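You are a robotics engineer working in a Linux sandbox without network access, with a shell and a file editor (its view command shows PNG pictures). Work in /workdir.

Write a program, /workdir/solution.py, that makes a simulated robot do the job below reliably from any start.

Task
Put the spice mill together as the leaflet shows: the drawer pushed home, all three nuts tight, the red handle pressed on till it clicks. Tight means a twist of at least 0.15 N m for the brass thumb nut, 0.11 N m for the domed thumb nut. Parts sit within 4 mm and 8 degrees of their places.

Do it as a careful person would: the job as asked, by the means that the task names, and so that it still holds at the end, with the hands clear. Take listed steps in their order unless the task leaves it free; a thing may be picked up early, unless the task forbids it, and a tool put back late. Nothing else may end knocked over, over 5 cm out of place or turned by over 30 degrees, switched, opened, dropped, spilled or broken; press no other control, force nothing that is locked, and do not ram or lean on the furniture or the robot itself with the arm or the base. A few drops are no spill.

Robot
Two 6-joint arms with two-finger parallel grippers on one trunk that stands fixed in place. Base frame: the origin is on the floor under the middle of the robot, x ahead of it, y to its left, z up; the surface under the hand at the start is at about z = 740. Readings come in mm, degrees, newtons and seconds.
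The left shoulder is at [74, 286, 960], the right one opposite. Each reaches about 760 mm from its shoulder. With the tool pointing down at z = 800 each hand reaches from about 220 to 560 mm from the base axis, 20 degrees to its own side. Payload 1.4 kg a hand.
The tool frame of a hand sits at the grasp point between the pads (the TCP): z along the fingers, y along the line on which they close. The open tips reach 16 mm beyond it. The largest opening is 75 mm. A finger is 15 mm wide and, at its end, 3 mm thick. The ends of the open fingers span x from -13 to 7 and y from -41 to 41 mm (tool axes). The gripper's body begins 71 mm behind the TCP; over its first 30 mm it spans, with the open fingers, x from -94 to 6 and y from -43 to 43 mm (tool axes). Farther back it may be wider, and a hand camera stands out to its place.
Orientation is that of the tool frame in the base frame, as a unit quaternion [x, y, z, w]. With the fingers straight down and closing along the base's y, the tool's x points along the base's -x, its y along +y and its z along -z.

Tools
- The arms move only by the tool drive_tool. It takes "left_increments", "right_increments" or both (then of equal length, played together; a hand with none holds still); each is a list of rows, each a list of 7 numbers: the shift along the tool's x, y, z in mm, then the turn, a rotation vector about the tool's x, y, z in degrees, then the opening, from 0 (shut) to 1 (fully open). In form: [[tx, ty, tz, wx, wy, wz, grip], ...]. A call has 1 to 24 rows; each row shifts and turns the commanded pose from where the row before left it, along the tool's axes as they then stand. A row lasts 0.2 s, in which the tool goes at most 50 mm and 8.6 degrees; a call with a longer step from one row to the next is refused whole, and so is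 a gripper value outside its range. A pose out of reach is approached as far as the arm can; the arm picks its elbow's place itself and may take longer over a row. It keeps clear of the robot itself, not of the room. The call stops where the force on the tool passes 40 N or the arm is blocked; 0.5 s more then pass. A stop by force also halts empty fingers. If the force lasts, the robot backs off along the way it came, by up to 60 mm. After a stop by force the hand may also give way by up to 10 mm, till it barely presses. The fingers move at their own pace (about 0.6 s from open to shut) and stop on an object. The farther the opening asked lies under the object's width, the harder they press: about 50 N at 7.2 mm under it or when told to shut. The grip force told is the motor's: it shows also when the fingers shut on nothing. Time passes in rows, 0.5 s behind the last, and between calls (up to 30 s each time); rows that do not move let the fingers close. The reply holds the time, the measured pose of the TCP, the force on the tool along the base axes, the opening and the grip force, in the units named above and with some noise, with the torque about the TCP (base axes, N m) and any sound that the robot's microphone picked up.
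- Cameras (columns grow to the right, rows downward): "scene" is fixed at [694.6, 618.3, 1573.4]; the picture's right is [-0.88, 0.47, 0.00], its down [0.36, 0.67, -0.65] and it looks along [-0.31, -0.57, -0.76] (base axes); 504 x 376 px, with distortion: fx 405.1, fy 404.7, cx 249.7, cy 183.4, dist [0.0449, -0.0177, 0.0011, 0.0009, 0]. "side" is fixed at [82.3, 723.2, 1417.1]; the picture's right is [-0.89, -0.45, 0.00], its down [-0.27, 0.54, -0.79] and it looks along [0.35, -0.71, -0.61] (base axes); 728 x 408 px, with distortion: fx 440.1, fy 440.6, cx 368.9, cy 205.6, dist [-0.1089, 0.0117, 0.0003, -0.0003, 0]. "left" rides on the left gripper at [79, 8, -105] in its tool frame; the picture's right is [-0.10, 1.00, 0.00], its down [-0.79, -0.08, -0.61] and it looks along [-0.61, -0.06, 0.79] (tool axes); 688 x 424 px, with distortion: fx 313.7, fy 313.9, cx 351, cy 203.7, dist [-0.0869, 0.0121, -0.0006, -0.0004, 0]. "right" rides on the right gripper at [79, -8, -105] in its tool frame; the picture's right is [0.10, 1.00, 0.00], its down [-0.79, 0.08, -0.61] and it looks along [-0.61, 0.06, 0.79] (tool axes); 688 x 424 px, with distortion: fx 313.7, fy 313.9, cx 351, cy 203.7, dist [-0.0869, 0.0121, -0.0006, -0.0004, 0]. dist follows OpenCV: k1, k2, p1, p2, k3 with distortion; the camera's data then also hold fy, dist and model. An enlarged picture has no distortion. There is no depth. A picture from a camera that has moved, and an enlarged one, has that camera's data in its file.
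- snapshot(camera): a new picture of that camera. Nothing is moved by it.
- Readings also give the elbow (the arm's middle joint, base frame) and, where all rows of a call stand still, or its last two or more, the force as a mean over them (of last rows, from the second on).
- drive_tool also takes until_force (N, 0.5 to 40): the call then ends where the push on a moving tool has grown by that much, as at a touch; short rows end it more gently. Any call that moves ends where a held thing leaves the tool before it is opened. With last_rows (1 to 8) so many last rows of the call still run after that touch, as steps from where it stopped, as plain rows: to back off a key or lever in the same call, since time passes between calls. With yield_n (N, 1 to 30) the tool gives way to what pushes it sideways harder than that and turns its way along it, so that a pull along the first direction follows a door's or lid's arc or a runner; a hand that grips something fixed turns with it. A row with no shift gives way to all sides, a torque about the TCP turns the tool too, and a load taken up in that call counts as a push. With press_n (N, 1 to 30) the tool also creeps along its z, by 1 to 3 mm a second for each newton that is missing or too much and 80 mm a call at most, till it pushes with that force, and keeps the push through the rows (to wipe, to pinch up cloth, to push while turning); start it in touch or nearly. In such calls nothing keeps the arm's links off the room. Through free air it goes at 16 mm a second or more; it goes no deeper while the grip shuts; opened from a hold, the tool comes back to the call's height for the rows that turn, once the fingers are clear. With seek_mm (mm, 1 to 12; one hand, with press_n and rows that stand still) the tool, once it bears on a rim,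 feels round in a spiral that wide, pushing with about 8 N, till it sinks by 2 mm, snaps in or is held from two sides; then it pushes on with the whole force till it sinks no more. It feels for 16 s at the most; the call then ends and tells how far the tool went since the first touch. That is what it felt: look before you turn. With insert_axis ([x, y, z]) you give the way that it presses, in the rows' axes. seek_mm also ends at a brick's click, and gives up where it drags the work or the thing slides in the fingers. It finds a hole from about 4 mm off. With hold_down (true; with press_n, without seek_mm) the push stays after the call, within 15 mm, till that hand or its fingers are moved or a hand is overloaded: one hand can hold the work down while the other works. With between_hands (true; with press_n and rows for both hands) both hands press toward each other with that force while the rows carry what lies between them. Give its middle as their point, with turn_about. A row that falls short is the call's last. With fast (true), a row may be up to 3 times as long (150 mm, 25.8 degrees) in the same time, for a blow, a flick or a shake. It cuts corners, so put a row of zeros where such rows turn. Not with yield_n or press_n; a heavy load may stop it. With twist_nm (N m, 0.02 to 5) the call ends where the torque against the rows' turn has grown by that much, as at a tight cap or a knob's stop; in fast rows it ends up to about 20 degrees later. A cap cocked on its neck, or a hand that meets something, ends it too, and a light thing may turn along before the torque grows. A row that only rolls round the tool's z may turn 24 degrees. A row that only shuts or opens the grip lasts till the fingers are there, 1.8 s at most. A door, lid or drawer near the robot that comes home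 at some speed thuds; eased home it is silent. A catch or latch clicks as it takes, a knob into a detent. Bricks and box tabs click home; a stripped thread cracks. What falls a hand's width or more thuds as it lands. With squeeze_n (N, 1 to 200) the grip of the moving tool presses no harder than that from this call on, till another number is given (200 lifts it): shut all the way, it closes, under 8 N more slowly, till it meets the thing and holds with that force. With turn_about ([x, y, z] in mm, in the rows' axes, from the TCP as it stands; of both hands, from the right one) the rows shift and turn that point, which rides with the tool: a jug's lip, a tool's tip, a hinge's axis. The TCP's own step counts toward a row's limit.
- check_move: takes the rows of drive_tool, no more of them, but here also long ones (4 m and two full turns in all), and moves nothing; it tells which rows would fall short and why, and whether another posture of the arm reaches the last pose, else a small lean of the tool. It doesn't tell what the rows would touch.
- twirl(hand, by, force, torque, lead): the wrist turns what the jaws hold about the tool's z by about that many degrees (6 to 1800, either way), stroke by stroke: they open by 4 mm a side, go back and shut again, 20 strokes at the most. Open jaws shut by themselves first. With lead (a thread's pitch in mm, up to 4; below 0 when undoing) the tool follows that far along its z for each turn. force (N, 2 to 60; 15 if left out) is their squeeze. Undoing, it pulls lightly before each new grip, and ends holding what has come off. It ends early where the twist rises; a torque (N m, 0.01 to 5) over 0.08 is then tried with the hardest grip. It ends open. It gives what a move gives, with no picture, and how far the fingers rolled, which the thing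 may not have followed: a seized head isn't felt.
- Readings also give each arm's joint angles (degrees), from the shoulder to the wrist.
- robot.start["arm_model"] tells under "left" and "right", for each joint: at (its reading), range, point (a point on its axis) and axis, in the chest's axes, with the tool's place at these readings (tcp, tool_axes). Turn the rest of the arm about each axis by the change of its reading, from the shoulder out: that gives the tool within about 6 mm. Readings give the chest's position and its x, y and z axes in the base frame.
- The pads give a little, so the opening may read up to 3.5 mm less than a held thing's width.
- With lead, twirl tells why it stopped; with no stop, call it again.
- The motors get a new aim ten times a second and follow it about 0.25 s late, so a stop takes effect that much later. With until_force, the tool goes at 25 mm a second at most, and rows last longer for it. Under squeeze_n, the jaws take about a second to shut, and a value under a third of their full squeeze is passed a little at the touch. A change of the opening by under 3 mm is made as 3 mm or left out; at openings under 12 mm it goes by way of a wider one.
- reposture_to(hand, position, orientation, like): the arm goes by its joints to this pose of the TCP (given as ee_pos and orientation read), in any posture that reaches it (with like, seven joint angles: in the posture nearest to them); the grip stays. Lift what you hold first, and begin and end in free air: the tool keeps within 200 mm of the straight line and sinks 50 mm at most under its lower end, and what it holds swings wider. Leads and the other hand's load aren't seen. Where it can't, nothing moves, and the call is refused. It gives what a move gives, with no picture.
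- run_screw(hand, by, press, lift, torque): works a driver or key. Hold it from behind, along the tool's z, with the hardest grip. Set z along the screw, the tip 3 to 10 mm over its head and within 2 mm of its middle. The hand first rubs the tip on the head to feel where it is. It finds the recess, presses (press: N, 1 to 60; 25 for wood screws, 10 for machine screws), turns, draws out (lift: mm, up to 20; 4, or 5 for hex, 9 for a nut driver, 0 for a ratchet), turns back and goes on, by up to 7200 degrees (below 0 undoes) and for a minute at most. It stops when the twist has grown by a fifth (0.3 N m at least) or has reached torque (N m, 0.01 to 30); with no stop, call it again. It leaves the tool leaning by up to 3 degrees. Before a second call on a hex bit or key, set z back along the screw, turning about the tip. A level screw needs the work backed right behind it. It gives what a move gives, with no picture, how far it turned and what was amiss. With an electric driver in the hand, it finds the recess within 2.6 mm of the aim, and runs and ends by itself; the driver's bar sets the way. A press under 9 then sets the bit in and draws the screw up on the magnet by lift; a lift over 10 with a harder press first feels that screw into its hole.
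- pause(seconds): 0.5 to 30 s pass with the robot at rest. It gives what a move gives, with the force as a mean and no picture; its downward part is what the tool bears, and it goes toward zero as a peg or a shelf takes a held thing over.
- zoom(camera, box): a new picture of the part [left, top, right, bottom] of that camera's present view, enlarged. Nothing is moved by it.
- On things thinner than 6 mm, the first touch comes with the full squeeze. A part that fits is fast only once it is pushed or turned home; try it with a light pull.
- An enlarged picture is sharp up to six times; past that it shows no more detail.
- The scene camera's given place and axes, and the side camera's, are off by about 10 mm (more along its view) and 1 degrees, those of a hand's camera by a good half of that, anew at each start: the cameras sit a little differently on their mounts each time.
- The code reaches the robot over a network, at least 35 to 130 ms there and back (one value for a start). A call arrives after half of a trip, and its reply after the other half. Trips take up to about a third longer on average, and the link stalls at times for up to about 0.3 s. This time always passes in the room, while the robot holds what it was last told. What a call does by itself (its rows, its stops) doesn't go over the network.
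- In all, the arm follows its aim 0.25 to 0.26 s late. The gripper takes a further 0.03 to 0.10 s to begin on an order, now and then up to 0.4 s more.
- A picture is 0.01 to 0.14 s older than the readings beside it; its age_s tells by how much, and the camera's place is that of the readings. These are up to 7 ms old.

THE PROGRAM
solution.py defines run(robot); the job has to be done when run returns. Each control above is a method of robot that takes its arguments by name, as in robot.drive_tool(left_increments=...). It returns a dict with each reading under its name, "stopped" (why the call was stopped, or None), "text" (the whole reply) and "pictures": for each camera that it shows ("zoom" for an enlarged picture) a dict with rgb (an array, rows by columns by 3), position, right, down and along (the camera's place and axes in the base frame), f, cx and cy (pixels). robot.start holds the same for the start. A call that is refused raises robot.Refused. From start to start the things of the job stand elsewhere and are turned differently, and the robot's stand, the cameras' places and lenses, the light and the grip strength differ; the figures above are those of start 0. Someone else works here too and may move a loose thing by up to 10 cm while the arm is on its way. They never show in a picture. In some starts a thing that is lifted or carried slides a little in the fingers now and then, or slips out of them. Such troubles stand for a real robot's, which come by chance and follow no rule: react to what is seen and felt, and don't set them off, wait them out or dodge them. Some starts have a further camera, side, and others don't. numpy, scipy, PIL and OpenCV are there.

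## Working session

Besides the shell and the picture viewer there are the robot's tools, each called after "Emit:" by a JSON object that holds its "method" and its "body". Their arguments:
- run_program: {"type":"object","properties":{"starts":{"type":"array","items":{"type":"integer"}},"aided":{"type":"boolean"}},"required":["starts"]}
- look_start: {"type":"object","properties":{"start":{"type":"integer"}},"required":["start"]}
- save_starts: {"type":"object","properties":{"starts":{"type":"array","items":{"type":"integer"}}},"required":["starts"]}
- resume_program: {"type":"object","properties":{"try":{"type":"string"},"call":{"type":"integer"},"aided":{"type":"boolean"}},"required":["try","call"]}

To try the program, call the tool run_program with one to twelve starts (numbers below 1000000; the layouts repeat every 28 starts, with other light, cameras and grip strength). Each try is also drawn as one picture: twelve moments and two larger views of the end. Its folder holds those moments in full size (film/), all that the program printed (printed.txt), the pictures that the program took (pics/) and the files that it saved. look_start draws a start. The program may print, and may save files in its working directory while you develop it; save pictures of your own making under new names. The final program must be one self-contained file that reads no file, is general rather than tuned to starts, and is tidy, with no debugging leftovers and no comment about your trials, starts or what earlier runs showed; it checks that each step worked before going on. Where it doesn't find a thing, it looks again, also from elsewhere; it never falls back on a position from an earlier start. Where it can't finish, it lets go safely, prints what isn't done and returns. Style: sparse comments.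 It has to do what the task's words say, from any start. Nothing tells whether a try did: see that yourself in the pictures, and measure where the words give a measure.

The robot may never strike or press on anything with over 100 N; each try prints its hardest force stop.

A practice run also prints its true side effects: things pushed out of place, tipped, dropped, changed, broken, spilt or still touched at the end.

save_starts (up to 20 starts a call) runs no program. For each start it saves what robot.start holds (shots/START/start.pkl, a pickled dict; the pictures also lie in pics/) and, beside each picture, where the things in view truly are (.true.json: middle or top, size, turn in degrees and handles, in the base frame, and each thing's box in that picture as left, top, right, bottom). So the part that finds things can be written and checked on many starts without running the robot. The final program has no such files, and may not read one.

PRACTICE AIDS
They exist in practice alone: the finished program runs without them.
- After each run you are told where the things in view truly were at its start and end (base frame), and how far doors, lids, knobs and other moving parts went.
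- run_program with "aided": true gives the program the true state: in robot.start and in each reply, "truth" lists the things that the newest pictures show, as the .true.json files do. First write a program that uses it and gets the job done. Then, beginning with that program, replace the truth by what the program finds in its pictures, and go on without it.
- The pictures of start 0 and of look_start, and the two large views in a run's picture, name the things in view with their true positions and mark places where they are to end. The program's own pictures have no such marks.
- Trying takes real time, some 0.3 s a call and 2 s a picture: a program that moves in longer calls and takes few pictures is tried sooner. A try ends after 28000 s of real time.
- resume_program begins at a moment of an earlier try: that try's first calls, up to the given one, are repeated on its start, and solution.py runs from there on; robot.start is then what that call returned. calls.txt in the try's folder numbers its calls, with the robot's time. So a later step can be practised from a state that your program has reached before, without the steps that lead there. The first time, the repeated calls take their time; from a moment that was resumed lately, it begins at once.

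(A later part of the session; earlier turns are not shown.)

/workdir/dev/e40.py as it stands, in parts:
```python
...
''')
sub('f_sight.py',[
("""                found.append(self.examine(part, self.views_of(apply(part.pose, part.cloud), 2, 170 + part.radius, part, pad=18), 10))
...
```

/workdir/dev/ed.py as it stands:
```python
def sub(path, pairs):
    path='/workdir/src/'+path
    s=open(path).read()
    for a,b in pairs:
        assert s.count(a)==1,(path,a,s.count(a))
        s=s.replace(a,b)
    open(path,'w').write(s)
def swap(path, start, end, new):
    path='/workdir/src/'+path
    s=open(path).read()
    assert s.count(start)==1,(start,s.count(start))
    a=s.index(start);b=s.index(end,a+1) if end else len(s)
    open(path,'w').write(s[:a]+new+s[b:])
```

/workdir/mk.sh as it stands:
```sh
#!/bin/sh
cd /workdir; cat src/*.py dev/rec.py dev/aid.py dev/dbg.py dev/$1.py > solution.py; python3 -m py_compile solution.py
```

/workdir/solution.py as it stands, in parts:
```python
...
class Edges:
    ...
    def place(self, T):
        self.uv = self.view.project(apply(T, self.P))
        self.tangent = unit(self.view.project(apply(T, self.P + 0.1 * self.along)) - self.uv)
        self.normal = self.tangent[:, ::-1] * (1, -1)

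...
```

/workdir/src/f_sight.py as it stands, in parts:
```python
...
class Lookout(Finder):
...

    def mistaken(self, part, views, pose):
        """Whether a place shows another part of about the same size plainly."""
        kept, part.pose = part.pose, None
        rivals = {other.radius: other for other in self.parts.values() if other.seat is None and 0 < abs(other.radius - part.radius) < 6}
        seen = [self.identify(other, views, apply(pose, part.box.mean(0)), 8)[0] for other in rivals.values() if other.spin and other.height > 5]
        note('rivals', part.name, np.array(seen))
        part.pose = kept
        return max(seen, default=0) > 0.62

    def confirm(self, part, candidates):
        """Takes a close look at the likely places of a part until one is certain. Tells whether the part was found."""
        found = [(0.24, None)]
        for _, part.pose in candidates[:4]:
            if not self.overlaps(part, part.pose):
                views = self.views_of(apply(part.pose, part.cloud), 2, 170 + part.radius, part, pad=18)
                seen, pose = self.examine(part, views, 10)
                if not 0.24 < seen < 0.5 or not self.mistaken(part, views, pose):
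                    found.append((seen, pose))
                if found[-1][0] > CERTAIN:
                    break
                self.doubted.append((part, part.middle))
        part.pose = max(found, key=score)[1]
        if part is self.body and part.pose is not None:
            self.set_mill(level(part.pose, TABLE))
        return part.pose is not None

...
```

```bash
cd /workdir/dev; export OMP_NUM_THREADS=1; cat > e41.py <<'E'
from ed import *
sub('f_sight.py',[
("""                if not 0.24 < seen < 0.5 or not self.mistaken(part, views, pose):
""","""                if not 0.24 < seen < 0.5 or self.rival(part, views, pose) < max(seen + 0.12, 0.5):
"""),
("""    def mistaken(self, part, views, pose):
        \"\"\"Whether a place shows another part of about the same size plainly.\"\"\"
""","""    def rival(self, part, views, pose):
        \"\"\"How well any other part of about the same size fits at a part's supposed place.\"\"\"
"""),
("        return max(seen, default=0) > 0.62\n","        return max(seen, default=0)\n"),
])
E
python3 e41.py; cd ..; ./mk.sh full; cp solution.py dev/solution_039.py
cat src/a_core.py
```

```text
"""Assembles the spice mill. Lengths are in mm, angles in degrees, poses are 4x4 matrices."""
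import collections
import functools
import itertools

import cv2
import numpy as np
from scipy.spatial import cKDTree

TABLE = 740.0
UP = np.array([0.0, 0.0, 1.0])


class Trouble(Exception):
    """A step did not work out."""


class OutOfReach(Trouble):
    """An arm cannot take a pose or a way."""


# ---------------------------------------------------------------- geometry

def rot(v):
    return cv2.Rodrigues(np.radians(np.asarray(v, float)))[0]


def rotvec(R):
    return np.degrees(cv2.Rodrigues(np.ascontiguousarray(R[:3, :3]))[0].ravel())


def frame(p=(0, 0, 0), R=None):
    T = np.eye(4)
    T[:3, 3] = p
    if R is not None:
        T[:3, :3] = R
    return T


def shift(x=0.0, y=0.0, z=0.0):
    return frame((x, y, z))


def turn(x=0.0, y=0.0, z=0.0):
    return frame(R=rot((x, y, z)))


def twist(x):
    return frame(x[:3], rot(x[3:]))


def inv(T):
    return frame(-T[:3, :3].T @ T[:3, 3], T[:3, :3].T)


def apply(T, P):
    return np.asarray(P, float) @ T[:3, :3].T + T[:3, 3]


def moved(T, d):
    return frame(T[:3, 3] + d, T[:3, :3])


def blend(A, B, t):
    return frame(A[:3, 3] + t * (B[:3, 3] - A[:3, 3]), A[:3, :3] @ rot(t * rotvec(A[:3, :3].T @ B[:3, :3])))


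def norm(v):
    return float(np.linalg.norm(v))


def unit(v):
    return np.asarray(v, float) / np.maximum(np.linalg.norm(v, axis=-1, keepdims=True), 1e-9)


def wrap(a, period=360.0):
    return (a + period / 2) % period - period / 2


def heading(v):
    return float(np.degrees(np.arctan2(v[1], v[0])))


def direction(a):
    return np.array([np.cos(np.radians(a)), np.sin(np.radians(a)), 0.0])


def angle(u, v):
    return float(np.degrees(np.arccos(np.clip(unit(u) @ unit(v), -1, 1))))


def standing(p, yaw=0.0):
    return frame(p, rot((0, 0, yaw)))


def level(pose, height):
    """The pose, set upright at a height."""
    return standing((*pose[:2, 3], height), heading(pose[:2, 0] + (pose[1, 1], -pose[0, 1])))


def pointing(p, yaw, lean=0.0):
    """Tool pose with the fingers down, leaning towards yaw; the camera is on the other side."""
    return frame(p, rot((0, 0, yaw)) @ rot((0, 180 - lean, 0)))


def quaternion_matrix(q):
    v, s = np.array(q[:3], float), norm(q[:3])
    return rot(unit(v) * np.degrees(2 * np.arctan2(s, q[3])))


OUTPOSTS = np.array([*itertools.product((-94, 7), (-45, 45), (-120, -59)), (84, 0, -117),
                     *((x, y, z) for y in (-38, 38) for x, z in ((6, 16), (-6, 16), (-28, -10), (-38, -20), (-47, -30), (-55, -41)))])  # of a hand


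class Kinematics:
    """Closed-form model of one arm. Angles: azimuth, shoulder, elbow, wrist pitch, wrist yaw, roll."""

    def __init__(self, model, chest):
        point, at = np.array(model['point']) + chest, model['at']
        self.sign = np.sign(model['axis'][0][2])
        self.base = np.array([*point[0, :2], point[1, 2]])
        self.out = norm(point[1, :2] - point[0, :2])
        self.upper, self.fore = norm(point[3] - point[1]), norm(point[4] - point[3])
        self.bend = at[1] + at[3] - angle(point[4] - point[3], UP)
        link = direction(self.sign * at[0]) * np.sin(np.radians(sum(at[1:5]))) + UP * np.cos(np.radians(sum(at[1:5])))
        self.link = (point[5] - point[4]) @ link
        self.tcp = np.array(model['tool_axes']) @ (np.array(model['tcp']) + chest - point[4] - self.link * link)
        self.tcp[1] = 0.0
        ends = np.array(model['range'])[[0, 1, 3, 4, 5, 6]] - np.array([0, 0, 0, 0, 90, 0])[:, None]
        self.limits = np.sort(ends * np.array([self.sign, 1, 1, 1, self.sign, self.sign])[:, None], axis=1)

    def plane(self, a):
        """Elbow, wrist pitch axis and wrist centre as (outwards, up) from the base."""
        t = np.radians([a[1], a[1] + a[2] - self.bend, a[1] + a[2] + a[3]])
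        steps = np.c_[np.sin(t), np.cos(t)] * np.array([[self.upper], [self.fore], [self.link]])
        return np.cumsum(steps, axis=0) + (self.out, 0)

    def forward(self, a):
        r, z = self.plane(a)[2]
        R = rot((0, 0, a[0])) @ rot((0, a[1] + a[2] + a[3], 0)) @ rot((a[4], 0, 0)) @ rot((0, 0, a[5]))
        return frame(self.base + r * direction(a[0]) + z * UP + R @ self.tcp, R)

    def inverse(self, T):
        w = T[:3, 3] - T[:3, :3] @ self.tcp - self.base
        azimuth = heading(w)
        R = rot((0, 0, -azimuth)) @ T[:3, :3]
        pitch = np.arctan2(R[0, 2], R[2, 2]) % (2 * np.pi)
        r, z = norm(w[:2]) - self.out - self.link * np.sin(pitch), w[2] - self.link * np.cos(pitch)
        c = (r * r + z * z - self.upper ** 2 - self.fore ** 2) / (2 * self.upper * self.fore)
        if abs(c) > 1.02:
            return None
        c = min(max(c, -1), 1)
        elbow = np.arccos(c)
        shoulder = np.arctan2(r, z) - np.arctan2(self.fore * np.sin(elbow), self.upper + self.fore * c)
        shoulder, elbow, pitch, yaw, roll = np.degrees(
            [shoulder, elbow, pitch, -np.arcsin(np.clip(R[1, 2], -1, 1)), np.arctan2(R[1, 0], R[1, 1])])
        return np.array([azimuth, shoulder, elbow + self.bend, pitch - shoulder - elbow - self.bend, yaw, roll])

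    def slack(self, a):
        """Degrees to the nearest joint limit or to a stretched elbow."""
        return min((a - self.limits[:, 0]).min(), (self.limits[:, 1] - a).min(), a[2] - self.bend - 18)

    def clearance(self, a):
        """Room between the hand and the robot's own shelf and the arm's foot."""
        x, y, z = apply(self.forward(a), OUTPOSTS).T
        shelf = np.maximum(np.maximum(x - 175, z - 870), np.abs(y) - 450)
        return min(shelf.min(), np.maximum(np.hypot(x - self.base[0], y - self.base[1]) - 75, z - 1070).min())

    def levers(self, a):
        """Levers by which the arm's weight bends its joints."""
        elbow, pitch, wrist = self.plane(a)[:, 0]
        pitch_sine, yaw_sine = np.sin(np.radians([a[1] + a[2] + a[3], a[4]]))
        hand = wrist + 45 * pitch_sine
        sideways = yaw_sine * np.cos(np.radians(a[1] + a[2] + a[3]))
        return np.array([0, (elbow + pitch - 500) / 500, (hand - elbow - 250) / 250, (hand - pitch) / 100, sideways, 0])


# ---------------------------------------------------------------- pictures

def gradient_tensor(image):
    """Squared relative colour gradient: its two doubled-angle parts and its size."""
    scale = 1 / (4 * (image.mean(2, keepdims=True) + 40))
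    gx, gy = cv2.Sobel(image, -1, 1, 0) * scale, cv2.Sobel(image, -1, 0, 1) * scale
    return np.dstack([(gx * gx - gy * gy).sum(2), 2 * (gx * gy).sum(2), (gx * gx + gy * gy).sum(2)])


class View:
    """A picture and the pose of the camera that took it."""

    def __init__(self, picture):
        self.rgb = picture['rgb']
        self.size = np.array(self.rgb.shape[1::-1])
        self.f = np.array([picture['f'], picture.get('fy', picture['f'])])
        self.centre = np.array([picture['cx'], picture['cy']])
        self.dist = np.array(picture.get('dist', np.zeros(5)), float)
        u, _, vt = np.linalg.svd(np.array([picture['right'], picture['down'], picture['along']]).T)
        self.pose = self.given = frame(picture['position'], u @ vt)
        self.blocks = []

    @functools.lru_cache(12)
    def level(self, k):
        """The smoothed picture, halved k times."""
        return cv2.pyrDown(self.level(k - 1)) if k else cv2.GaussianBlur(self.rgb.astype(np.float32), (0, 0), 0.7)

    @functools.lru_cache(6)
    def gradient(self, k):
        return gradient_tensor(self.level(k))

    def project(self, P):
        d = apply(inv(self.pose), P)
        ahead = d[..., 2:] > 1
        p = d[..., :2] / np.where(ahead, d[..., 2:], 1)
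        r2 = (p * p).sum(-1, keepdims=True)
        if self.dist.any():
            k1, k2, p1, p2 = self.dist[:4]
            p = p * (1 + k1 * r2 + k2 * r2 * r2 + 2 * (p @ (p2, p1))[..., None]) + r2 * (p2, p1)
        return np.where(ahead & (r2 < 2.5), p * self.f + self.centre, -1e4)

    def rays(self, uv):
        """Directions in the camera's own axes."""
        p = (np.asarray(uv, float).reshape(-1, 1, 2) - self.centre) / self.f
        p = cv2.undistortPointsIter(p, np.eye(3), self.dist, None, None, (3, 30, 1e-7))[:, 0]
        return np.c_[p, np.ones(len(p))]

    def inside(self, uv, margin=0):
        return ((uv >= margin) & (uv <= self.size - 1 - margin)).all(-1)

    def clear(self, margin):
        """Mask of the pixels that lie at least so far from the gripper."""
        uv = np.mgrid[:self.size[1]:4, :self.size[0]:4][::-1].transpose(1, 2, 0) + 1.5
        covered = hidden(self.pose[:3, 3], apply(self.pose, 400 * self.rays(uv)), self.blocks).reshape(uv.shape[:2])
        return cv2.erode(cv2.resize(np.uint8(~covered), self.size), np.ones((2 * margin + 1,) * 2))

    def sample(self, image, uv):
        return cv2.remap(image, uv.astype(np.float32), None, cv2.INTER_LINEAR, borderMode=cv2.BORDER_REPLICATE)


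# ---------------------------------------------------------------- one hand

SOFTNESS = np.array([0.72, 0.72, 0.72, 5.5, 5.5, 5.5])  # degrees for each N m
FRICTION = np.array([0.16, 0.27, 0.26, 0.22, 0.13, 0.15])  # degrees by which a moving joint trails


class Hand:
    """One arm with its gripper and camera. Poses going in and out are true ones, not readings."""

    def __init__(self, robot, name):
        self.robot, self.name, self.reply = robot, name, robot.start
        self.kin = Kinematics(robot.start['arm_model'][name], np.array(robot.start['chest position']))
        self.offsets = np.zeros(6)
        self.sag = np.zeros(6)
        self.root = self.tip = np.eye(4)
        self.lens = View(robot.start['pictures'][name])
        self.camera = self.nominal = inv(self.reading) @ self.lens.given
        self.lead, self.trim, self.lever = np.zeros(6), np.zeros(6), np.zeros(3)
        self.restart()
        self.adrift = False
        self.grip, self.bears, self.held, self.heard = 1.0, 0.0, 0.0, ''
        self.part = self.load = self.taken = self.other = None

    @property
    def reading(self):
        return frame(self.reply[self.name + '_ee_pos'], quaternion_matrix(self.reply[self.name + '_orientation']))

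    @property
    def pose(self):
        return self.true(self.reading)

    @property
    def width(self):
        return self.reply[self.name + '_grip_width']

    @property
    def force(self):
        return np.array(self.reply[self.name + '_contact_force'])

    @property
    def squeezes(self):
        return self.reply[self.name + '_finger_force'] > 10

    def true(self, reading, play=0.0):
        a = self.kin.inverse(reading)
        return reading if a is None else self.pose_at(a + (0, 0, 0, 0, play, 0))

    def pose_at(self, a):
        return self.root @ self.kin.forward(a + self.offsets + self.sag * self.kin.levers(a)) @ self.tip

    def angles(self, T):
        """The joint readings at which the tool is truly at T, or None."""
        a = self.kin.inverse(inv(self.root) @ T @ inv(self.tip))
        return None if a is None else a - self.offsets - self.sag * self.kin.levers(a - self.offsets)

    def slack(self, T):
        a = self.angles(T)
        slack = -99.0 if a is None else self.kin.slack(a)
        return slack if slack < 0 else min(slack, self.kin.slack(a + self.offsets) + 1, self.kin.clearance(a) / 3 - 2)

    def reach(self, T):
        a = self.angles(T)
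        if a is None:
            raise OutOfReach('a pose is out of the %s arm\'s reach' % self.name)
        return a

    def give(self, a):
        """How far the soft joints are bent by the force that the hand bears."""
        heights = np.array([apply(self.kin.forward(a + e), self.lever)[2] for e in (np.zeros(6), *np.eye(6) * 0.1)])
        return self.trim + SOFTNESS * np.degrees((heights[1:] - heights[0]) * 10) * self.borne / 1000

    def drive(self, path, lead=True, grips=None, retreat=True, **options):
        """Plays one row for each set of joint angles, allowing for friction and load. Where the arm falls short, it backs off."""
        rows, most, way = [], 20 if options.get('fast') else 8.4, [self.goal, *path]
        for a, self.grip in zip(path, grips or [self.grip] * len(path)):
            self.lead = np.clip(self.lead + 2 * (a - self.goal), -FRICTION, FRICTION) * lead
            self.borne += np.clip(self.bears - self.borne, -2, 2)
            self.goal, aim = a, self.kin.forward(np.clip(a + self.lead - self.give(a), *(self.kin.limits + (0.8, -0.8)).T))
            step = inv(self.aim) @ aim
            for k in range(int(max(norm(step[:3, 3]) / 48, norm(rotvec(step)) / most)) + 1, 0, -1):
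                step = inv(self.aim) @ blend(self.aim, aim, 1 / k)
                rows.append([*step[:3, 3].round(1).tolist(), *rotvec(step).round(2).tolist(), float(self.grip)])
                self.aim = self.aim @ twist(rows[-1][:6])
        for k in range(0, len(rows), 24):
            self.reply = self.robot.drive_tool(**{self.name + '_increments': rows[k:k + 24]}, **options)
            self.heard += str(self.reply.get('heard') or '')
            if self.reply['stopped']:
                self.other.reply = self.reply
                self.other.restart()
                self.restart()
                if 'torque' in self.reply['stopped']:
                    return
                raise Trouble('the %s hand was %s' % (self.name, self.reply['stopped']))
            if 'out of reach' in self.reply['text']:
                self.restart()
                reached = max(np.abs(way - self.goal).max(1).argmin(), 1)
                self.drive(way[max(reached - 3, 0):reached][::-1] * retreat, retreat=False)
                raise OutOfReach('the %s hand fell short' % self.name)

    def restart(self):
        """Takes up the command where the robot has left it."""
        self.aim, self.borne, self.adrift = self.reading, 0.0, True
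        self.goal = self.kin.inverse(self.aim)

    def regain(self):
        """After a stop the command is known only roughly. The arm shows it when it comes to rest in free air."""
        if self.adrift:
            self.sway(self.goal, 4.0)
            self.aim, self.adrift = self.kin.forward(self.kin.inverse(self.reading) - self.give(self.goal)), False
            note('regain', (self.reading - self.kin.forward(self.goal))[:3, 3])
            self.drive([self.goal] * 2)

    def line(self, T, step=25.0):
        """Moves straight to T and eases into it."""
        start = self.pose_at(self.goal)
        count = int(max(norm(T[:3, 3] - start[:3, 3]) / step, norm(rotvec(inv(start) @ T)) / 7)) + 1
        shares = [*np.linspace(0, 1, count + 1)[1:-1], 1 - 0.3 / count, 1.0]
        self.drive([self.reach(blend(start, T, t)) for t in shares])

    def sway(self, a, swing):
        """Ends at some joint angles with a dying sway, which shakes the joints out of their friction."""
        T = self.pose_at(a)
        outwards = unit((T[:3, 3] - self.kin.base) * (1, 1, 0))
        way = self.reach(moved(T, outwards * -1.1 + np.cross(UP, outwards) * 0.8 - UP * 0.3)) - self.reach(T)
        self.drive([a - way * swing * k for k in (1, -0.82, 0.67, -0.55, 0.42, -0.32, 0.25, -0.15, 0.07, 0)], False)

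    def settle(self, T, tolerance=0.7, tries=3, swing=4.0):
        """Comes to rest at T."""
        for _ in range(tries):
            if norm(T[:3, 3] - self.pose[:3, 3]) < tolerance and norm(rotvec(inv(T) @ self.pose)) < 1:
                break
            self.sway(self.reach(T), swing)
            self.trim = np.clip(self.trim + 0.6 * (self.kin.inverse(self.reading) - self.goal), -1.5, 1.5)

    def bear(self, force=0.0, point=None):
        """From the next move on, allows for so much upward force at a point, which then rides with the tool."""
        self.bears = force
        if point is not None:
            self.lever = apply(inv(self.pose), point)

    def press(self, force, point=None):
        """Bears down on what the hand holds or touches, or eases off, by degrees."""
        self.bear(force, point)
        self.drive([self.goal] * int(abs(force - self.borne) / 2 + 2.5))

    def fingers(self, width):
        self.grip = float(np.clip(width / 75, 0, 1))
        for _ in range(3):
            self.drive([self.goal] * 2)
            if self.squeezes if width == 0 else abs(self.width - 75 * self.grip) < 3:
                break

    def pinch(self, width):
        """Shuts the fingers. Tells whether they hold something of the given width."""
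        self.fingers(0)
        return abs(self.width + 1 - width) < 3

    def look(self, points=None, pad=6.0):
        """Takes a picture, enlarged round the given points if there are any."""
        if points is None:
            picture = self.robot.snapshot(camera=self.name)['pictures'][self.name]
        else:
            self.lens.pose = self.pose @ self.camera
            uv = self.lens.project(points)
            reach = pad * self.lens.f[0] / norm(np.mean(points, axis=0) - self.lens.pose[:3, 3])
            low, high = np.clip([uv.min(0) - reach, uv.max(0) + reach], 0, self.lens.size)
            half = self.lens.size / 2 * np.clip(((high - low) / self.lens.size).max(), 1 / 6, 0.98)
            middle = np.clip((low + high) / 2, half, self.lens.size - half)
            box = [int(round(v)) for v in (*(middle - half), *(middle + half))]
            picture = self.robot.zoom(camera=self.name, box=box)['pictures']['zoom']
        view = View(picture)
        view.hand, view.width, view.reading = self, self.width, view.given @ inv(self.nominal)
        return self.locate(view)

    def locate(self, view, pose=None):
        view.pose = self.true(view.reading) @ self.camera if pose is None else pose
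        view.tool = view.pose @ inv(self.camera)
        view.blocks = [gripper(view.width).at(view.tool), SHELF]
        return view

    def ascent(self, a, height):
        """Joint angles on the way up to a height. The tool leans outwards only where it has to."""
        path = [a]
        while self.pose_at(a)[2, 3] < height and len(path) < 40:
            b = self.angles(moved(self.pose_at(a), 12 * UP))
            a = b if b is not None and self.kin.slack(b) > min(2, self.kin.slack(a)) else a - (0, 1.5, 0, 0, 0, 0)
            path.append(a)
        return path

    def rise(self, by):
        self.drive(self.ascent(self.goal, self.pose_at(self.goal)[2, 3] + by - 6))

    def steps(self, path, size):
        """Joint angles along a path, so close that the tool goes no farther than size from one to the next."""
        found = []
        for a, b in zip(path, path[1:]):
            A, B = self.kin.forward(a), self.kin.forward(b)
            count = int(np.ceil(max(norm(B[:3, 3] - A[:3, 3]), 4.7 * np.abs(b - a).max(), 5 * norm(rotvec(inv(A) @ B))) / size))
            found += [a + (b - a) * (k + 1) / count for k in range(count)]
        return found

    def swing(self, path):
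        """Moves through a list of joint angles."""
        way = [self.goal]
        way += self.steps(way + path, 38) or path[-1:]
        way.insert(-1, 0.3 * way[-2] + 0.7 * way[-1])
        self.drive(way[1:])
```

Emit:
{"method": "run_program", "body": {"starts": [113,114,115,116,121,129,130,132,134,135,136,137], "aided": true}}

```text
start 113: the program ran to its end; ended at 1496 s after 777 calls; force stops 0; side effects: none; picture: runs/039_start113/film.png
truly, at the start (base frame, mm): wooden mill body middle [573.0, -106.0, 790.0], turned -94.0 degrees; mill drawer middle [420.0, -442.0, 771.0], turned -24.0 degrees; ring burr middle [512.0, 47.0, 764.0], turned -117.0 degrees; burr spindle middle [642.0, 88.0, 814.0], turned -89.0 degrees; iron hopper middle [554.0, 312.0, 775.0], turned 74.0 degrees; washer middle [431.0, 170.0, 759.0], turned -89.0 degrees; washer middle [430.0, 230.0, 759.0], turned -89.0 degrees; white spacer middle [629.0, -307.0, 756.0], turned -85.0 degrees; brass setting wheel middle [440.0, -185.0, 744.0], turned -118.0 degrees; iron crank middle [564.0, -357.0, 771.0], turned -90.0 degrees; brass thumb nut middle [596.0, 108.0, 760.0], turned -84.0 degrees; brass thumb nut middle [473.0, 128.0, 760.0], turned 96.0 degrees; domed thumb nut middle [376.0, -210.0, 751.0], turned 1.0 degrees; red crank handle middle [408.0, -327.0, 763.0], turned 44.0 degrees; green parts board middle [539.0, -405.0, 749.0], turned -90.0 degrees; cream parts board middle [541.0, 191.0, 760.0], turned -89.0 degrees
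truly, at the end (base frame, mm): wooden mill body middle [434.0, -145.0, 790.0], turned -92.0 degrees; mill drawer middle [407.0, -145.0, 773.0], turned -92.0 degrees; ring burr middle [433.0, -145.0, 814.0], turned -135.0 degrees; burr spindle middle [433.0, -146.0, 854.0], turned 175.0 degrees; iron hopper middle [434.0, -146.0, 841.0], turned -47.0 degrees; washer middle [486.0, -200.0, 821.0], turned -136.0 degrees; washer middle [381.0, -89.0, 821.0], turned -137.0 degrees; white spacer middle [434.0, -146.0, 872.0], turned -77.0 degrees; brass setting wheel middle [433.0, -147.0, 883.0], turned -136.0 degrees; iron crank middle [430.0, -190.0, 896.0], turned -94.0 degrees; brass thumb nut middle [486.0, -201.0, 833.0], turned -111.0 degrees; brass thumb nut middle [381.0, -90.0, 833.0], turned 54.0 degrees; domed thumb nut middle [433.0, -148.0, 915.0], turned -29.0 degrees; red crank handle middle [427.0, -236.0, 903.0], turned 143.0 degrees; green parts board middle [539.0, -405.0, 749.0], turned -90.0 degrees
Trouble: the wheel is not where it was
The mill is put together.

start 114: the program ran to its end; ended at 1514 s after 762 calls; force stops 0; side effects: none; picture: runs/039_start114/film.png
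truly, at the start (base frame, mm): wooden mill body middle [480.0, -154.0, 790.0], turned -90.0 degrees; mill drawer middle [386.0, -557.0, 771.0], turned 139.0 degrees; ring burr middle [353.0, -244.0, 754.0], turned -125.0 degrees; burr spindle middle [539.0, 30.0, 814.0], turned -90.0 degrees; iron hopper middle [497.0, 229.0, 775.0], turned -26.0 degrees; washer middle [329.0, 115.0, 759.0], turned -90.0 degrees; washer middle [329.0, 175.0, 759.0], turned -90.0 degrees; white spacer middle [571.0, -257.0, 746.0], turned -131.0 degrees; brass setting wheel middle [563.0, -490.0, 754.0], turned 92.0 degrees; iron crank middle [464.0, -407.0, 771.0], turned -90.0 degrees; brass thumb nut middle [247.0, 0.0, 750.0], turned -43.0 degrees; brass thumb nut middle [446.0, 98.0, 760.0], turned 110.0 degrees; domed thumb nut middle [512.0, -328.0, 761.0], turned 33.0 degrees; red crank handle middle [530.0, -425.0, 763.0], turned -102.0 degrees; cream parts board middle [439.0, 135.0, 760.0], turned -90.0 degrees; green parts board middle [439.0, -455.0, 749.0], turned -90.0 degrees
truly, at the end (base frame, mm): wooden mill body middle [333.0, -101.0, 790.0], turned -92.0 degrees; mill drawer middle [306.0, -100.0, 773.0], turned -92.0 degrees; ring burr middle [332.0, -101.0, 814.0], turned -109.0 degrees; burr spindle middle [332.0, -101.0, 854.0], turned 178.0 degrees; iron hopper middle [332.0, -101.0, 841.0], turned -47.0 degrees; washer middle [280.0, -45.0, 821.0], turned -107.0 degrees; washer middle [385.0, -156.0, 821.0], turned -122.0 degrees; brass setting wheel middle [332.0, -102.0, 883.0], turned 132.0 degrees; iron crank middle [332.0, -145.0, 896.0], turned -91.0 degrees; brass thumb nut middle [384.0, -156.0, 833.0], turned -80.0 degrees; brass thumb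 nut middle [279.0, -45.0, 833.0], turned 56.0 degrees; domed thumb nut middle [333.0, -103.0, 915.0], turned 78.0 degrees; red crank handle middle [332.0, -191.0, 903.0], turned -96.0 degrees; green parts board middle [439.0, -455.0, 749.0], turned -90.0 degrees; cream parts board middle [439.0, 135.0, 760.0], turned -90.0 degrees
Trouble: the second brass nut is not where it was
Trouble: the right hand was stopped in row 8 (right hand): the held thing left the tool; the commanded pose is now the measured one
The mill is put together.

start 115: the program ran to its end; ended at 1687 s after 861 calls; force stops 0; side effects: none; picture: runs/039_start115/film.png
truly, at the start (base frame, mm): wooden mill body middle [484.0, -110.0, 790.0], turned -90.0 degrees; mill drawer middle [319.0, -308.0, 771.0], turned 171.0 degrees; ring burr middle [416.0, 18.0, 759.0], turned -74.0 degrees; burr spindle middle [539.0, 80.0, 814.0], turned -90.0 degrees; iron hopper middle [574.0, 237.0, 775.0], turned 35.0 degrees; washer middle [329.0, 165.0, 759.0], turned -90.0 degrees; washer middle [329.0, 225.0, 759.0], turned -90.0 degrees; white spacer middle [333.0, -150.0, 746.0], turned -54.0 degrees; brass setting wheel middle [440.0, -618.0, 744.0], turned -27.0 degrees; iron crank middle [466.0, -341.0, 771.0], turned -91.0 degrees; brass thumb nut middle [341.0, -43.0, 750.0], turned 28.0 degrees; brass thumb nut middle [410.0, 143.0, 760.0], turned 104.0 degrees; domed thumb nut middle [559.0, -377.0, 761.0], turned -23.0 degrees; red crank handle middle [515.0, -401.0, 763.0], turned 92.0 degrees; green parts board middle [440.0, -388.0, 749.0], turned -91.0 degrees; cream parts board middle [439.0, 185.0, 760.0], turned -90.0 degrees
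truly, at the end (base frame, mm): wooden mill body middle [348.0, -76.0, 790.0], turned -90.0 degrees; mill drawer middle [321.0, -77.0, 773.0], turned -90.0 degrees; ring burr middle [347.0, -77.0, 814.0], turned -120.0 degrees; burr spindle middle [346.0, -77.0, 854.0], turned 179.0 degrees; iron hopper middle [346.0, -77.0, 841.0], turned -45.0 degrees; washer middle [293.0, -23.0, 821.0], turned -45.0 degrees; washer middle [400.0, -132.0, 821.0], turned -60.0 degrees; white spacer middle [346.0, -77.0, 872.0], turned -106.0 degrees; brass setting wheel middle [346.0, -78.0, 883.0], turned 53.0 degrees; iron crank middle [345.0, -121.0, 896.0], turned -92.0 degrees; brass thumb nut middle [400.0, -131.0, 833.0], turned 109.0 degrees; brass thumb nut middle [293.0, -22.0, 833.0], turned 71.0 degrees; domed thumb nut middle [346.0, -79.0, 915.0], turned -30.0 degrees; red crank handle middle [343.0, -167.0, 903.0], turned -51.0 degrees; green parts board middle [440.0, -388.0, 749.0], turned -91.0 degrees; cream parts board middle [439.0, 185.0, 760.0], turned -90.0 degrees
Trouble: the right hand was stopped in row 6 (right hand): the held thing left the tool; the commanded pose is now the measured one
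Trouble: the right hand was stopped in row 6 (right hand): the held thing left the tool; the commanded pose is now the measured one
Trouble: the right hand was stopped in row 17 (right hand): the held thing left the tool; the commanded pose is now the measured one
The mill is put together.

start 116: the program ran to its end; ended at 1550 s after 800 calls; force stops 0; side effects: none; picture: runs/039_start116/film.png
truly, at the start (base frame, mm): wooden mill body middle [440.0, -21.0, 790.0], turned -106.0 degrees; mill drawer middle [308.0, -341.0, 771.0], turned 80.0 degrees; ring burr middle [299.0, -21.0, 754.0], turned 39.0 degrees; burr spindle middle [485.0, 180.0, 814.0], turned -92.0 degrees; iron hopper middle [428.0, 392.0, 775.0], turned -76.0 degrees; washer middle [278.0, 271.0, 759.0], turned -92.0 degrees; washer middle [279.0, 331.0, 759.0], turned -92.0 degrees; white spacer middle [298.0, -241.0, 756.0], turned -147.0 degrees; brass setting wheel middle [346.0, -471.0, 749.0], turned -96.0 degrees; iron crank middle [414.0, -257.0, 771.0], turned -90.0 degrees; brass thumb nut middle [227.0, -16.0, 750.0], turned 104.0 degrees; brass thumb nut middle [326.0, 287.0, 760.0], turned -102.0 degrees; domed thumb nut middle [458.0, -185.0, 761.0], turned 152.0 degrees; red crank handle middle [315.0, -103.0, 753.0], turned 106.0 degrees; cream parts board middle [388.0, 288.0, 760.0], turned -92.0 degrees; green parts board middle [389.0, -305.0, 749.0], turned -90.0 degrees
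truly, at the end (base frame, mm): wooden mill body middle [361.0, -49.0, 790.0], turned -95.0 degrees; mill drawer middle [334.0, -45.0, 773.0], turned -95.0 degrees; ring burr middle [360.0, -49.0, 814.0], turned 3.0 degrees; burr spindle middle [361.0, -49.0, 855.0], turned 174.0 degrees; iron hopper middle [361.0, -49.0, 841.0], turned -50.0 degrees; washer middle [409.0, -107.0, 821.0], turned -65.0 degrees; washer middle [311.0, 10.0, 821.0], turned 145.0 degrees; white spacer middle [361.0, -49.0, 872.0], turned -155.0 degrees; brass setting wheel middle [361.0, -50.0, 883.0], turned 35.0 degrees; iron crank middle [356.0, -93.0, 896.0], turned -96.0 degrees; brass thumb nut middle [311.0, 10.0, 833.0], turned 89.0 degrees; brass thumb nut middle [409.0, -107.0, 833.0], turned -104.0 degrees; domed thumb nut middle [361.0, -51.0, 915.0], turned 136.0 degrees; red crank handle middle [351.0, -138.0, 903.0], turned 81.0 degrees; green parts board middle [389.0, -305.0, 749.0], turned -90.0 degrees; cream parts board middle [388.0, 288.0, 760.0], turned -92.0 degrees
The mill is put together.

start 121: the program ran to its end; ended at 1431 s after 726 calls; force stops 0; side effects: none; picture: runs/039_start121/film.png
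truly, at the start (base frame, mm): wooden mill body middle [524.0, -66.0, 790.0], turned -90.0 degrees; mill drawer middle [433.0, -460.0, 771.0], turned 85.0 degrees; ring burr middle [320.0, 149.0, 759.0], turned -84.0 degrees; burr spindle middle [589.0, 130.0, 814.0], turned -90.0 degrees; iron hopper middle [635.0, 274.0, 775.0], turned -128.0 degrees; washer middle [379.0, 215.0, 759.0], turned -90.0 degrees; washer middle [379.0, 275.0, 759.0], turned -90.0 degrees; white spacer middle [521.0, -215.0, 756.0], turned 131.0 degrees; brass setting wheel middle [632.0, -448.0, 754.0], turned 100.0 degrees; iron crank middle [514.0, -307.0, 771.0], turned -90.0 degrees; brass thumb nut middle [493.0, 189.0, 760.0], turned -120.0 degrees; brass thumb nut middle [365.0, 11.0, 750.0], turned -50.0 degrees; domed thumb nut middle [306.0, -313.0, 751.0], turned 129.0 degrees; red crank handle middle [622.0, -334.0, 763.0], turned 31.0 degrees; green parts board middle [489.0, -355.0, 749.0], turned -90.0 degrees; cream parts board middle [489.0, 235.0, 760.0], turned -90.0 degrees
truly, at the end (base frame, mm): wooden mill body middle [376.0, -85.0, 790.0], turned -94.0 degrees; mill drawer middle [349.0, -83.0, 773.0], turned -94.0 degrees; ring burr middle [375.0, -85.0, 814.0], turned -71.0 degrees; burr spindle middle [376.0, -86.0, 855.0], turned 177.0 degrees; iron hopper middle [376.0, -86.0, 841.0], turned 131.0 degrees; washer middle [425.0, -143.0, 821.0], turned -154.0 degrees; washer middle [325.0, -28.0, 821.0], turned -153.0 degrees; white spacer middle [376.0, -86.0, 872.0], turned 62.0 degrees; brass setting wheel middle [376.0, -87.0, 883.0], turned 130.0 degrees; iron crank middle [373.0, -129.0, 896.0], turned -94.0 degrees; brass thumb nut middle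 [425.0, -143.0, 833.0], turned -173.0 degrees; brass thumb nut middle [325.0, -27.0, 833.0], turned -92.0 degrees; domed thumb nut middle [376.0, -87.0, 915.0], turned 175.0 degrees; red crank handle middle [369.0, -175.0, 903.0], turned 148.0 degrees; green parts board middle [489.0, -355.0, 749.0], turned -90.0 degrees; cream parts board middle [489.0, 235.0, 760.0], turned -90.0 degrees
The mill is put together.

start 129: the program ran to its end; ended at 1452 s after 748 calls; force stops 0; side effects: none; picture: runs/039_start129/film.png
truly, at the start (base frame, mm): wooden mill body middle [475.0, 12.0, 790.0], turned -88.0 degrees; mill drawer middle [347.0, -260.0, 771.0], turned -135.0 degrees; ring burr middle [351.0, 34.0, 754.0], turned 1.0 degrees; burr spindle middle [537.0, 188.0, 814.0], turned -92.0 degrees; iron hopper middle [489.0, 388.0, 775.0], turned -23.0 degrees; washer middle [330.0, 280.0, 759.0], turned -92.0 degrees; washer middle [332.0, 340.0, 759.0], turned -92.0 degrees; white spacer middle [474.0, -404.0, 756.0], turned -84.0 degrees; brass setting wheel middle [507.0, -294.0, 754.0], turned 30.0 degrees; iron crank middle [456.0, -231.0, 771.0], turned -94.0 degrees; brass thumb nut middle [497.0, 232.0, 760.0], turned -28.0 degrees; brass thumb nut middle [391.0, 204.0, 760.0], turned 87.0 degrees; domed thumb nut middle [551.0, -180.0, 761.0], turned -40.0 degrees; red crank handle middle [348.0, -130.0, 763.0], turned 11.0 degrees; green parts board middle [427.0, -277.0, 749.0], turned -94.0 degrees; cream parts board middle [441.0, 296.0, 760.0], turned -92.0 degrees
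truly, at the end (base frame, mm): wooden mill body middle [337.0, -31.0, 790.0], turned -94.0 degrees; mill drawer middle [309.0, -30.0, 773.0], turned -94.0 degrees; ring burr middle [336.0, -32.0, 814.0], turned -47.0 degrees; burr spindle middle [336.0, -32.0, 854.0], turned 175.0 degrees; iron hopper middle [336.0, -32.0, 841.0], turned -49.0 degrees; washer middle [386.0, -90.0, 821.0], turned -34.0 degrees; washer middle [285.0, 26.0, 821.0], turned -79.0 degrees; white spacer middle [336.0, -32.0, 872.0], turned -20.0 degrees; brass setting wheel middle [335.0, -33.0, 883.0], turned 59.0 degrees; iron crank middle [331.0, -76.0, 896.0], turned -96.0 degrees; brass thumb nut middle [286.0, 26.0, 833.0], turned -82.0 degrees; brass thumb nut middle [386.0, -89.0, 833.0], turned 36.0 degrees; domed thumb nut middle [336.0, -33.0, 915.0], turned -64.0 degrees; red crank handle middle [327.0, -121.0, 903.0], turned 109.0 degrees; cream parts board middle [441.0, 296.0, 760.0], turned -92.0 degrees; green parts board middle [427.0, -277.0, 749.0], turned -94.0 degrees
The mill is put together.

start 130: the program ran to its end; ended at 1735 s after 882 calls; force stops 0; side effects: none; picture: runs/039_start130/film.png
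truly, at the start (base frame, mm): wooden mill body middle [557.0, -132.0, 790.0], turned -76.0 degrees; mill drawer middle [407.0, -323.0, 771.0], turned -158.0 degrees; ring burr middle [505.0, 84.0, 764.0], turned 105.0 degrees; burr spindle middle [639.0, 30.0, 814.0], turned -90.0 degrees; iron hopper middle [656.0, 188.0, 775.0], turned -107.0 degrees; washer middle [429.0, 115.0, 759.0], turned -90.0 degrees; washer middle [429.0, 175.0, 759.0], turned -90.0 degrees; white spacer middle [371.0, -88.0, 746.0], turned -161.0 degrees; brass setting wheel middle [640.0, -564.0, 754.0], turned -115.0 degrees; iron crank middle [563.0, -404.0, 771.0], turned -93.0 degrees; brass thumb nut middle [540.0, 262.0, 760.0], turned 171.0 degrees; brass thumb nut middle [439.0, -203.0, 750.0], turned -157.0 degrees; domed thumb nut middle [433.0, -140.0, 751.0], turned 177.0 degrees; red crank handle middle [677.0, -499.0, 763.0], turned -148.0 degrees; green parts board middle [535.0, -450.0, 749.0], turned -93.0 degrees; cream parts board middle [539.0, 135.0, 760.0], turned -90.0 degrees
truly, at the end (base frame, mm): wooden mill body middle [421.0, -193.0, 790.0], turned -91.0 degrees; mill drawer middle [393.0, -192.0, 773.0], turned -92.0 degrees; ring burr middle [419.0, -192.0, 814.0], turned 133.0 degrees; burr spindle middle [420.0, -193.0, 854.0], turned -151.0 degrees; iron hopper middle [420.0, -192.0, 841.0], turned 134.0 degrees; washer middle [367.0, -137.0, 821.0], turned -136.0 degrees; washer middle [472.0, -248.0, 821.0], turned -106.0 degrees; white spacer middle [420.0, -192.0, 872.0], turned -180.0 degrees; brass setting wheel middle [420.0, -193.0, 883.0], turned -71.0 degrees; iron crank middle [419.0, -236.0, 896.0], turned -92.0 degrees; brass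 thumb nut middle [367.0, -137.0, 833.0], turned 89.0 degrees; brass thumb nut middle [472.0, -248.0, 833.0], turned 179.0 degrees; domed thumb nut middle [420.0, -194.0, 915.0], turned 124.0 degrees; red crank handle middle [417.0, -282.0, 904.0], turned -85.0 degrees; green parts board middle [535.0, -450.0, 749.0], turned -93.0 degrees
Trouble: the right hand was stopped in row 5 (right hand): the held thing left the tool; the commanded pose is now the measured one
Trouble: the right hand was stopped in row 6 (right hand): the held thing left the tool; the commanded pose is now the measured one
Trouble: the left hand was stopped in row 4 (left hand): the held thing left the tool; the commanded pose is now the measured one
The mill is put together.

start 132: the program ran to its end; ended at 1920 s after 963 calls; force stops 0; side effects: none; picture: runs/039_start132/film.png
truly, at the start (base frame, mm): wooden mill body middle [551.0, -105.0, 790.0], turned -93.0 degrees; mill drawer middle [346.0, -553.0, 770.0], turned -94.0 degrees; ring burr middle [314.0, 136.0, 754.0], turned 55.0 degrees; burr spindle middle [589.0, 80.0, 814.0], turned -90.0 degrees; iron hopper middle [534.0, 319.0, 775.0], turned -161.0 degrees; washer middle [379.0, 165.0, 759.0], turned -90.0 degrees; washer middle [379.0, 225.0, 759.0], turned -90.0 degrees; white spacer middle [479.0, -293.0, 756.0], turned -47.0 degrees; brass setting wheel middle [402.0, -45.0, 744.0], turned 95.0 degrees; iron crank middle [514.0, -359.0, 771.0], turned -94.0 degrees; brass thumb nut middle [342.0, 65.0, 760.0], turned 50.0 degrees; brass thumb nut middle [416.0, -8.0, 750.0], turned -22.0 degrees; domed thumb nut middle [561.0, -511.0, 761.0], turned -28.0 degrees; red crank handle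 middle [572.0, -449.0, 763.0], turned -149.0 degrees; cream parts board middle [489.0, 185.0, 760.0], turned -90.0 degrees; green parts board middle [486.0, -405.0, 749.0], turned -94.0 degrees
truly, at the end (base frame, mm): wooden mill body middle [374.0, -71.0, 790.0], turned -91.0 degrees; mill drawer middle [347.0, -71.0, 773.0], turned -91.0 degrees; ring burr middle [373.0, -71.0, 814.0], turned 145.0 degrees; burr spindle middle [373.0, -72.0, 854.0], turned 176.0 degrees; iron hopper middle [373.0, -72.0, 841.0], turned 134.0 degrees; washer middle [320.0, -16.0, 821.0], turned -137.0 degrees; washer middle [426.0, -127.0, 821.0], turned -151.0 degrees; white spacer middle [373.0, -72.0, 872.0], turned -24.0 degrees; brass setting wheel middle [374.0, -73.0, 883.0], turned 78.0 degrees; iron crank middle [372.0, -116.0, 896.0], turned -92.0 degrees; brass thumb nut middle [426.0, -126.0, 833.0], turned -109.0 degrees; brass thumb nut middle [320.0, -16.0, 833.0], turned 58.0 degrees; domed thumb nut middle [374.0, -74.0, 915.0], turned -24.0 degrees; red crank handle middle [370.0, -162.0, 902.0], turned -94.0 degrees; green parts board middle [486.0, -405.0, 749.0], turned -94.0 degrees; cream parts board middle [489.0, 185.0, 760.0], turned -90.0 degrees
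Trouble: the right hand was stopped in row 8 (right hand): the held thing left the tool; the commanded pose is now the measured one
Trouble: the first brass nut is not where it was
Trouble: the right hand was stopped in row 13 (right hand): the held thing left the tool; the commanded pose is now the measured one
Trouble: the second brass nut is not where it was
The mill is put together.

start 134: the program ran to its end; ended at 1402 s after 741 calls; force stops 0; side effects: none; picture: runs/039_start134/film.png
truly, at the start (base frame, mm): wooden mill body middle [530.0, -75.0, 790.0], turned -93.0 degrees; mill drawer middle [346.0, -481.0, 770.0], turned 170.0 degrees; ring burr middle [536.0, 129.0, 764.0], turned -5.0 degrees; burr spindle middle [589.0, 130.0, 814.0], turned -90.0 degrees; iron hopper middle [614.0, 328.0, 775.0], turned 171.0 degrees; washer middle [379.0, 215.0, 759.0], turned -90.0 degrees; washer middle [379.0, 275.0, 759.0], turned -90.0 degrees; white spacer middle [607.0, -427.0, 756.0], turned 145.0 degrees; brass setting wheel middle [571.0, -472.0, 754.0], turned 1.0 degrees; iron crank middle [506.0, -289.0, 771.0], turned -94.0 degrees; brass thumb nut middle [413.0, -142.0, 750.0], turned 125.0 degrees; brass thumb nut middle [297.0, 194.0, 750.0], turned 126.0 degrees; domed thumb nut middle [481.0, 51.0, 751.0], turned 128.0 degrees; red crank handle middle [615.0, -255.0, 763.0], turned 64.0 degrees; cream parts board middle [489.0, 235.0, 760.0], turned -90.0 degrees; green parts board middle [478.0, -334.0, 749.0], turned -94.0 degrees
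truly, at the end (base frame, mm): wooden mill body middle [370.0, -83.0, 790.0], turned -92.0 degrees; mill drawer middle [343.0, -83.0, 773.0], turned -92.0 degrees; ring burr middle [369.0, -84.0, 814.0], turned -67.0 degrees; burr spindle middle [370.0, -84.0, 855.0], turned 177.0 degrees; iron hopper middle [370.0, -84.0, 841.0], turned 133.0 degrees; washer middle [421.0, -140.0, 821.0], turned -152.0 degrees; washer middle [316.0, -28.0, 821.0], turned -151.0 degrees; white spacer middle [370.0, -84.0, 872.0], turned -148.0 degrees; brass setting wheel middle [370.0, -85.0, 883.0], turned 108.0 degrees; iron crank middle [368.0, -128.0, 896.0], turned -92.0 degrees; brass thumb nut middle [421.0, -139.0, 833.0], turned 126.0 degrees; brass thumb nut middle [317.0, -27.0, 833.0], turned 114.0 degrees; domed thumb nut middle [370.0, -85.0, 915.0], turned 53.0 degrees; red crank handle middle [367.0, -174.0, 903.0], turned 151.0 degrees; green parts board middle [478.0, -334.0, 749.0], turned -94.0 degrees; cream parts board middle [489.0, 235.0, 760.0], turned -90.0 degrees
The mill is put together.

start 135: the program ran to its end; ended at 1458 s after 736 calls; force stops 0; side effects: none; picture: runs/039_start135/film.png
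truly, at the start (base frame, mm): wooden mill body middle [530.0, -89.0, 790.0], turned -92.0 degrees; mill drawer middle [417.0, -528.0, 771.0], turned 27.0 degrees; ring burr middle [591.0, 28.0, 759.0], turned -108.0 degrees; burr spindle middle [585.0, 90.0, 814.0], turned -92.0 degrees; iron hopper middle [533.0, 275.0, 775.0], turned 61.0 degrees; washer middle [378.0, 182.0, 759.0], turned -92.0 degrees; washer middle [381.0, 242.0, 759.0], turned -92.0 degrees; white spacer middle [517.0, -272.0, 756.0], turned 46.0 degrees; brass setting wheel middle [492.0, -220.0, 744.0], turned -42.0 degrees; iron crank middle [514.0, -357.0, 771.0], turned -90.0 degrees; brass thumb nut middle [393.0, -31.0, 750.0], turned 107.0 degrees; brass thumb nut middle [339.0, 43.0, 750.0], turned -125.0 degrees; domed thumb nut middle [299.0, -233.0, 751.0], turned 67.0 degrees; red crank handle middle [597.0, -234.0, 753.0], turned 130.0 degrees; green parts board middle [489.0, -405.0, 749.0], turned -90.0 degrees; cream parts board middle [489.0, 198.0, 760.0], turned -92.0 degrees
truly, at the end (base frame, mm): wooden mill body middle [374.0, -101.0, 790.0], turned -93.0 degrees; mill drawer middle [347.0, -99.0, 773.0], turned -93.0 degrees; ring burr middle [373.0, -101.0, 814.0], turned -79.0 degrees; burr spindle middle [374.0, -101.0, 854.0], turned 147.0 degrees; iron hopper middle [374.0, -101.0, 841.0], turned -48.0 degrees; washer middle [322.0, -43.0, 821.0], turned -153.0 degrees; washer middle [425.0, -158.0, 821.0], turned -153.0 degrees; white spacer middle [374.0, -101.0, 872.0], turned -8.0 degrees; brass setting wheel middle [374.0, -102.0, 883.0], turned -68.0 degrees; iron crank middle [373.0, -145.0, 896.0], turned -93.0 degrees; brass thumb nut middle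 [424.0, -157.0, 833.0], turned 101.0 degrees; brass thumb nut middle [322.0, -44.0, 833.0], turned -121.0 degrees; domed thumb nut middle [375.0, -103.0, 915.0], turned -62.0 degrees; red crank handle middle [370.0, -191.0, 903.0], turned 149.0 degrees; green parts board middle [489.0, -405.0, 749.0], turned -90.0 degrees; cream parts board middle [489.0, 198.0, 760.0], turned -92.0 degrees
The mill is put together.

start 136: the program ran to its end; ended at 1453 s after 742 calls; force stops 0; side effects: none; picture: runs/039_start136/film.png
truly, at the start (base frame, mm): wooden mill body middle [450.0, -88.0, 790.0], turned -99.0 degrees; mill drawer middle [325.0, -517.0, 771.0], turned -109.0 degrees; ring burr middle [309.0, -68.0, 754.0], turned -109.0 degrees; burr spindle middle [486.0, 82.0, 814.0], turned -91.0 degrees; iron hopper middle [396.0, 271.0, 775.0], turned 118.0 degrees; washer middle [278.0, 172.0, 759.0], turned -91.0 degrees; washer middle [279.0, 232.0, 759.0], turned -91.0 degrees; white spacer middle [212.0, -420.0, 746.0], turned -86.0 degrees; brass setting wheel middle [281.0, -216.0, 744.0], turned -11.0 degrees; iron crank middle [414.0, -357.0, 771.0], turned -90.0 degrees; brass thumb nut middle [247.0, 298.0, 760.0], turned 171.0 degrees; brass thumb nut middle [338.0, -153.0, 750.0], turned -4.0 degrees; domed thumb nut middle [452.0, -212.0, 751.0], turned -28.0 degrees; red crank handle middle [516.0, -393.0, 763.0], turned 157.0 degrees; cream parts board middle [388.0, 190.0, 760.0], turned -91.0 degrees; green parts board middle [389.0, -405.0, 749.0], turned -90.0 degrees
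truly, at the end (base frame, mm): wooden mill body middle [367.0, -73.0, 790.0], turned -92.0 degrees; mill drawer middle [339.0, -73.0, 773.0], turned -92.0 degrees; ring burr middle [366.0, -73.0, 814.0], turned -142.0 degrees; burr spindle middle [366.0, -74.0, 855.0], turned 179.0 degrees; iron hopper middle [366.0, -74.0, 841.0], turned 133.0 degrees; washer middle [417.0, -129.0, 821.0], turned -137.0 degrees; washer middle [313.0, -17.0, 821.0], turned -78.0 degrees; white spacer middle [367.0, -74.0, 872.0], turned -149.0 degrees; brass setting wheel middle [366.0, -75.0, 883.0], turned -28.0 degrees; iron crank middle [366.0, -118.0, 896.0], turned -91.0 degrees; brass thumb nut middle [417.0, -129.0, 833.0], turned 6.0 degrees; brass thumb nut middle [314.0, -17.0, 833.0], turned 90.0 degrees; domed thumb nut middle [367.0, -76.0, 915.0], turned -80.0 degrees; red crank handle middle [365.0, -164.0, 902.0], turned 124.0 degrees; green parts board middle [389.0, -405.0, 749.0], turned -90.0 degrees; cream parts board middle [388.0, 190.0, 760.0], turned -91.0 degrees
The mill is put together.

start 137: the program ran to its end; ended at 1465 s after 748 calls; force stops 0; side effects: none; picture: runs/039_start137/film.png
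truly, at the start (base frame, mm): wooden mill body middle [461.0, -182.0, 790.0], turned -79.0 degrees; mill drawer middle [299.0, -623.0, 771.0], turned 18.0 degrees; ring burr middle [259.0, 69.0, 754.0], turned 86.0 degrees; burr spindle middle [539.0, -20.0, 814.0], turned -90.0 degrees; iron hopper middle [536.0, 161.0, 775.0], turned 147.0 degrees; washer middle [329.0, 65.0, 759.0], turned -90.0 degrees; washer middle [329.0, 125.0, 759.0], turned -90.0 degrees; white spacer middle [339.0, -171.0, 746.0], turned -25.0 degrees; brass setting wheel middle [288.0, -189.0, 744.0], turned -158.0 degrees; iron crank middle [437.0, -462.0, 771.0], turned -90.0 degrees; brass thumb nut middle [261.0, -307.0, 750.0], turned -171.0 degrees; brass thumb nut middle [277.0, 171.0, 750.0], turned -75.0 degrees; domed thumb nut middle [305.0, -304.0, 751.0], turned 60.0 degrees; red crank handle middle [582.0, -527.0, 753.0], turned -158.0 degrees; cream parts board middle [439.0, 85.0, 760.0], turned -90.0 degrees; green parts board middle [412.0, -510.0, 749.0], turned -90.0 degrees
truly, at the end (base frame, mm): wooden mill body middle [314.0, -156.0, 790.0], turned -91.0 degrees; mill drawer middle [287.0, -156.0, 773.0], turned -91.0 degrees; ring burr middle [314.0, -156.0, 814.0], turned 53.0 degrees; burr spindle middle [314.0, -156.0, 854.0], turned -155.0 degrees; iron hopper middle [314.0, -156.0, 841.0], turned 134.0 degrees; washer middle [367.0, -211.0, 821.0], turned -91.0 degrees; washer middle [260.0, -101.0, 821.0], turned -60.0 degrees; white spacer middle [314.0, -156.0, 872.0], turned -110.0 degrees; brass setting wheel middle [314.0, -157.0, 883.0], turned 160.0 degrees; iron crank middle [312.0, -199.0, 896.0], turned -92.0 degrees; brass thumb nut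 middle [367.0, -210.0, 833.0], turned 118.0 degrees; brass thumb nut middle [260.0, -101.0, 833.0], turned -67.0 degrees; domed thumb nut middle [314.0, -157.0, 915.0], turned -3.0 degrees; red crank handle middle [311.0, -246.0, 904.0], turned -63.0 degrees; green parts board middle [412.0, -510.0, 749.0], turned -90.0 degrees
Trouble: the wheel is not where it was
The mill is put together.
```

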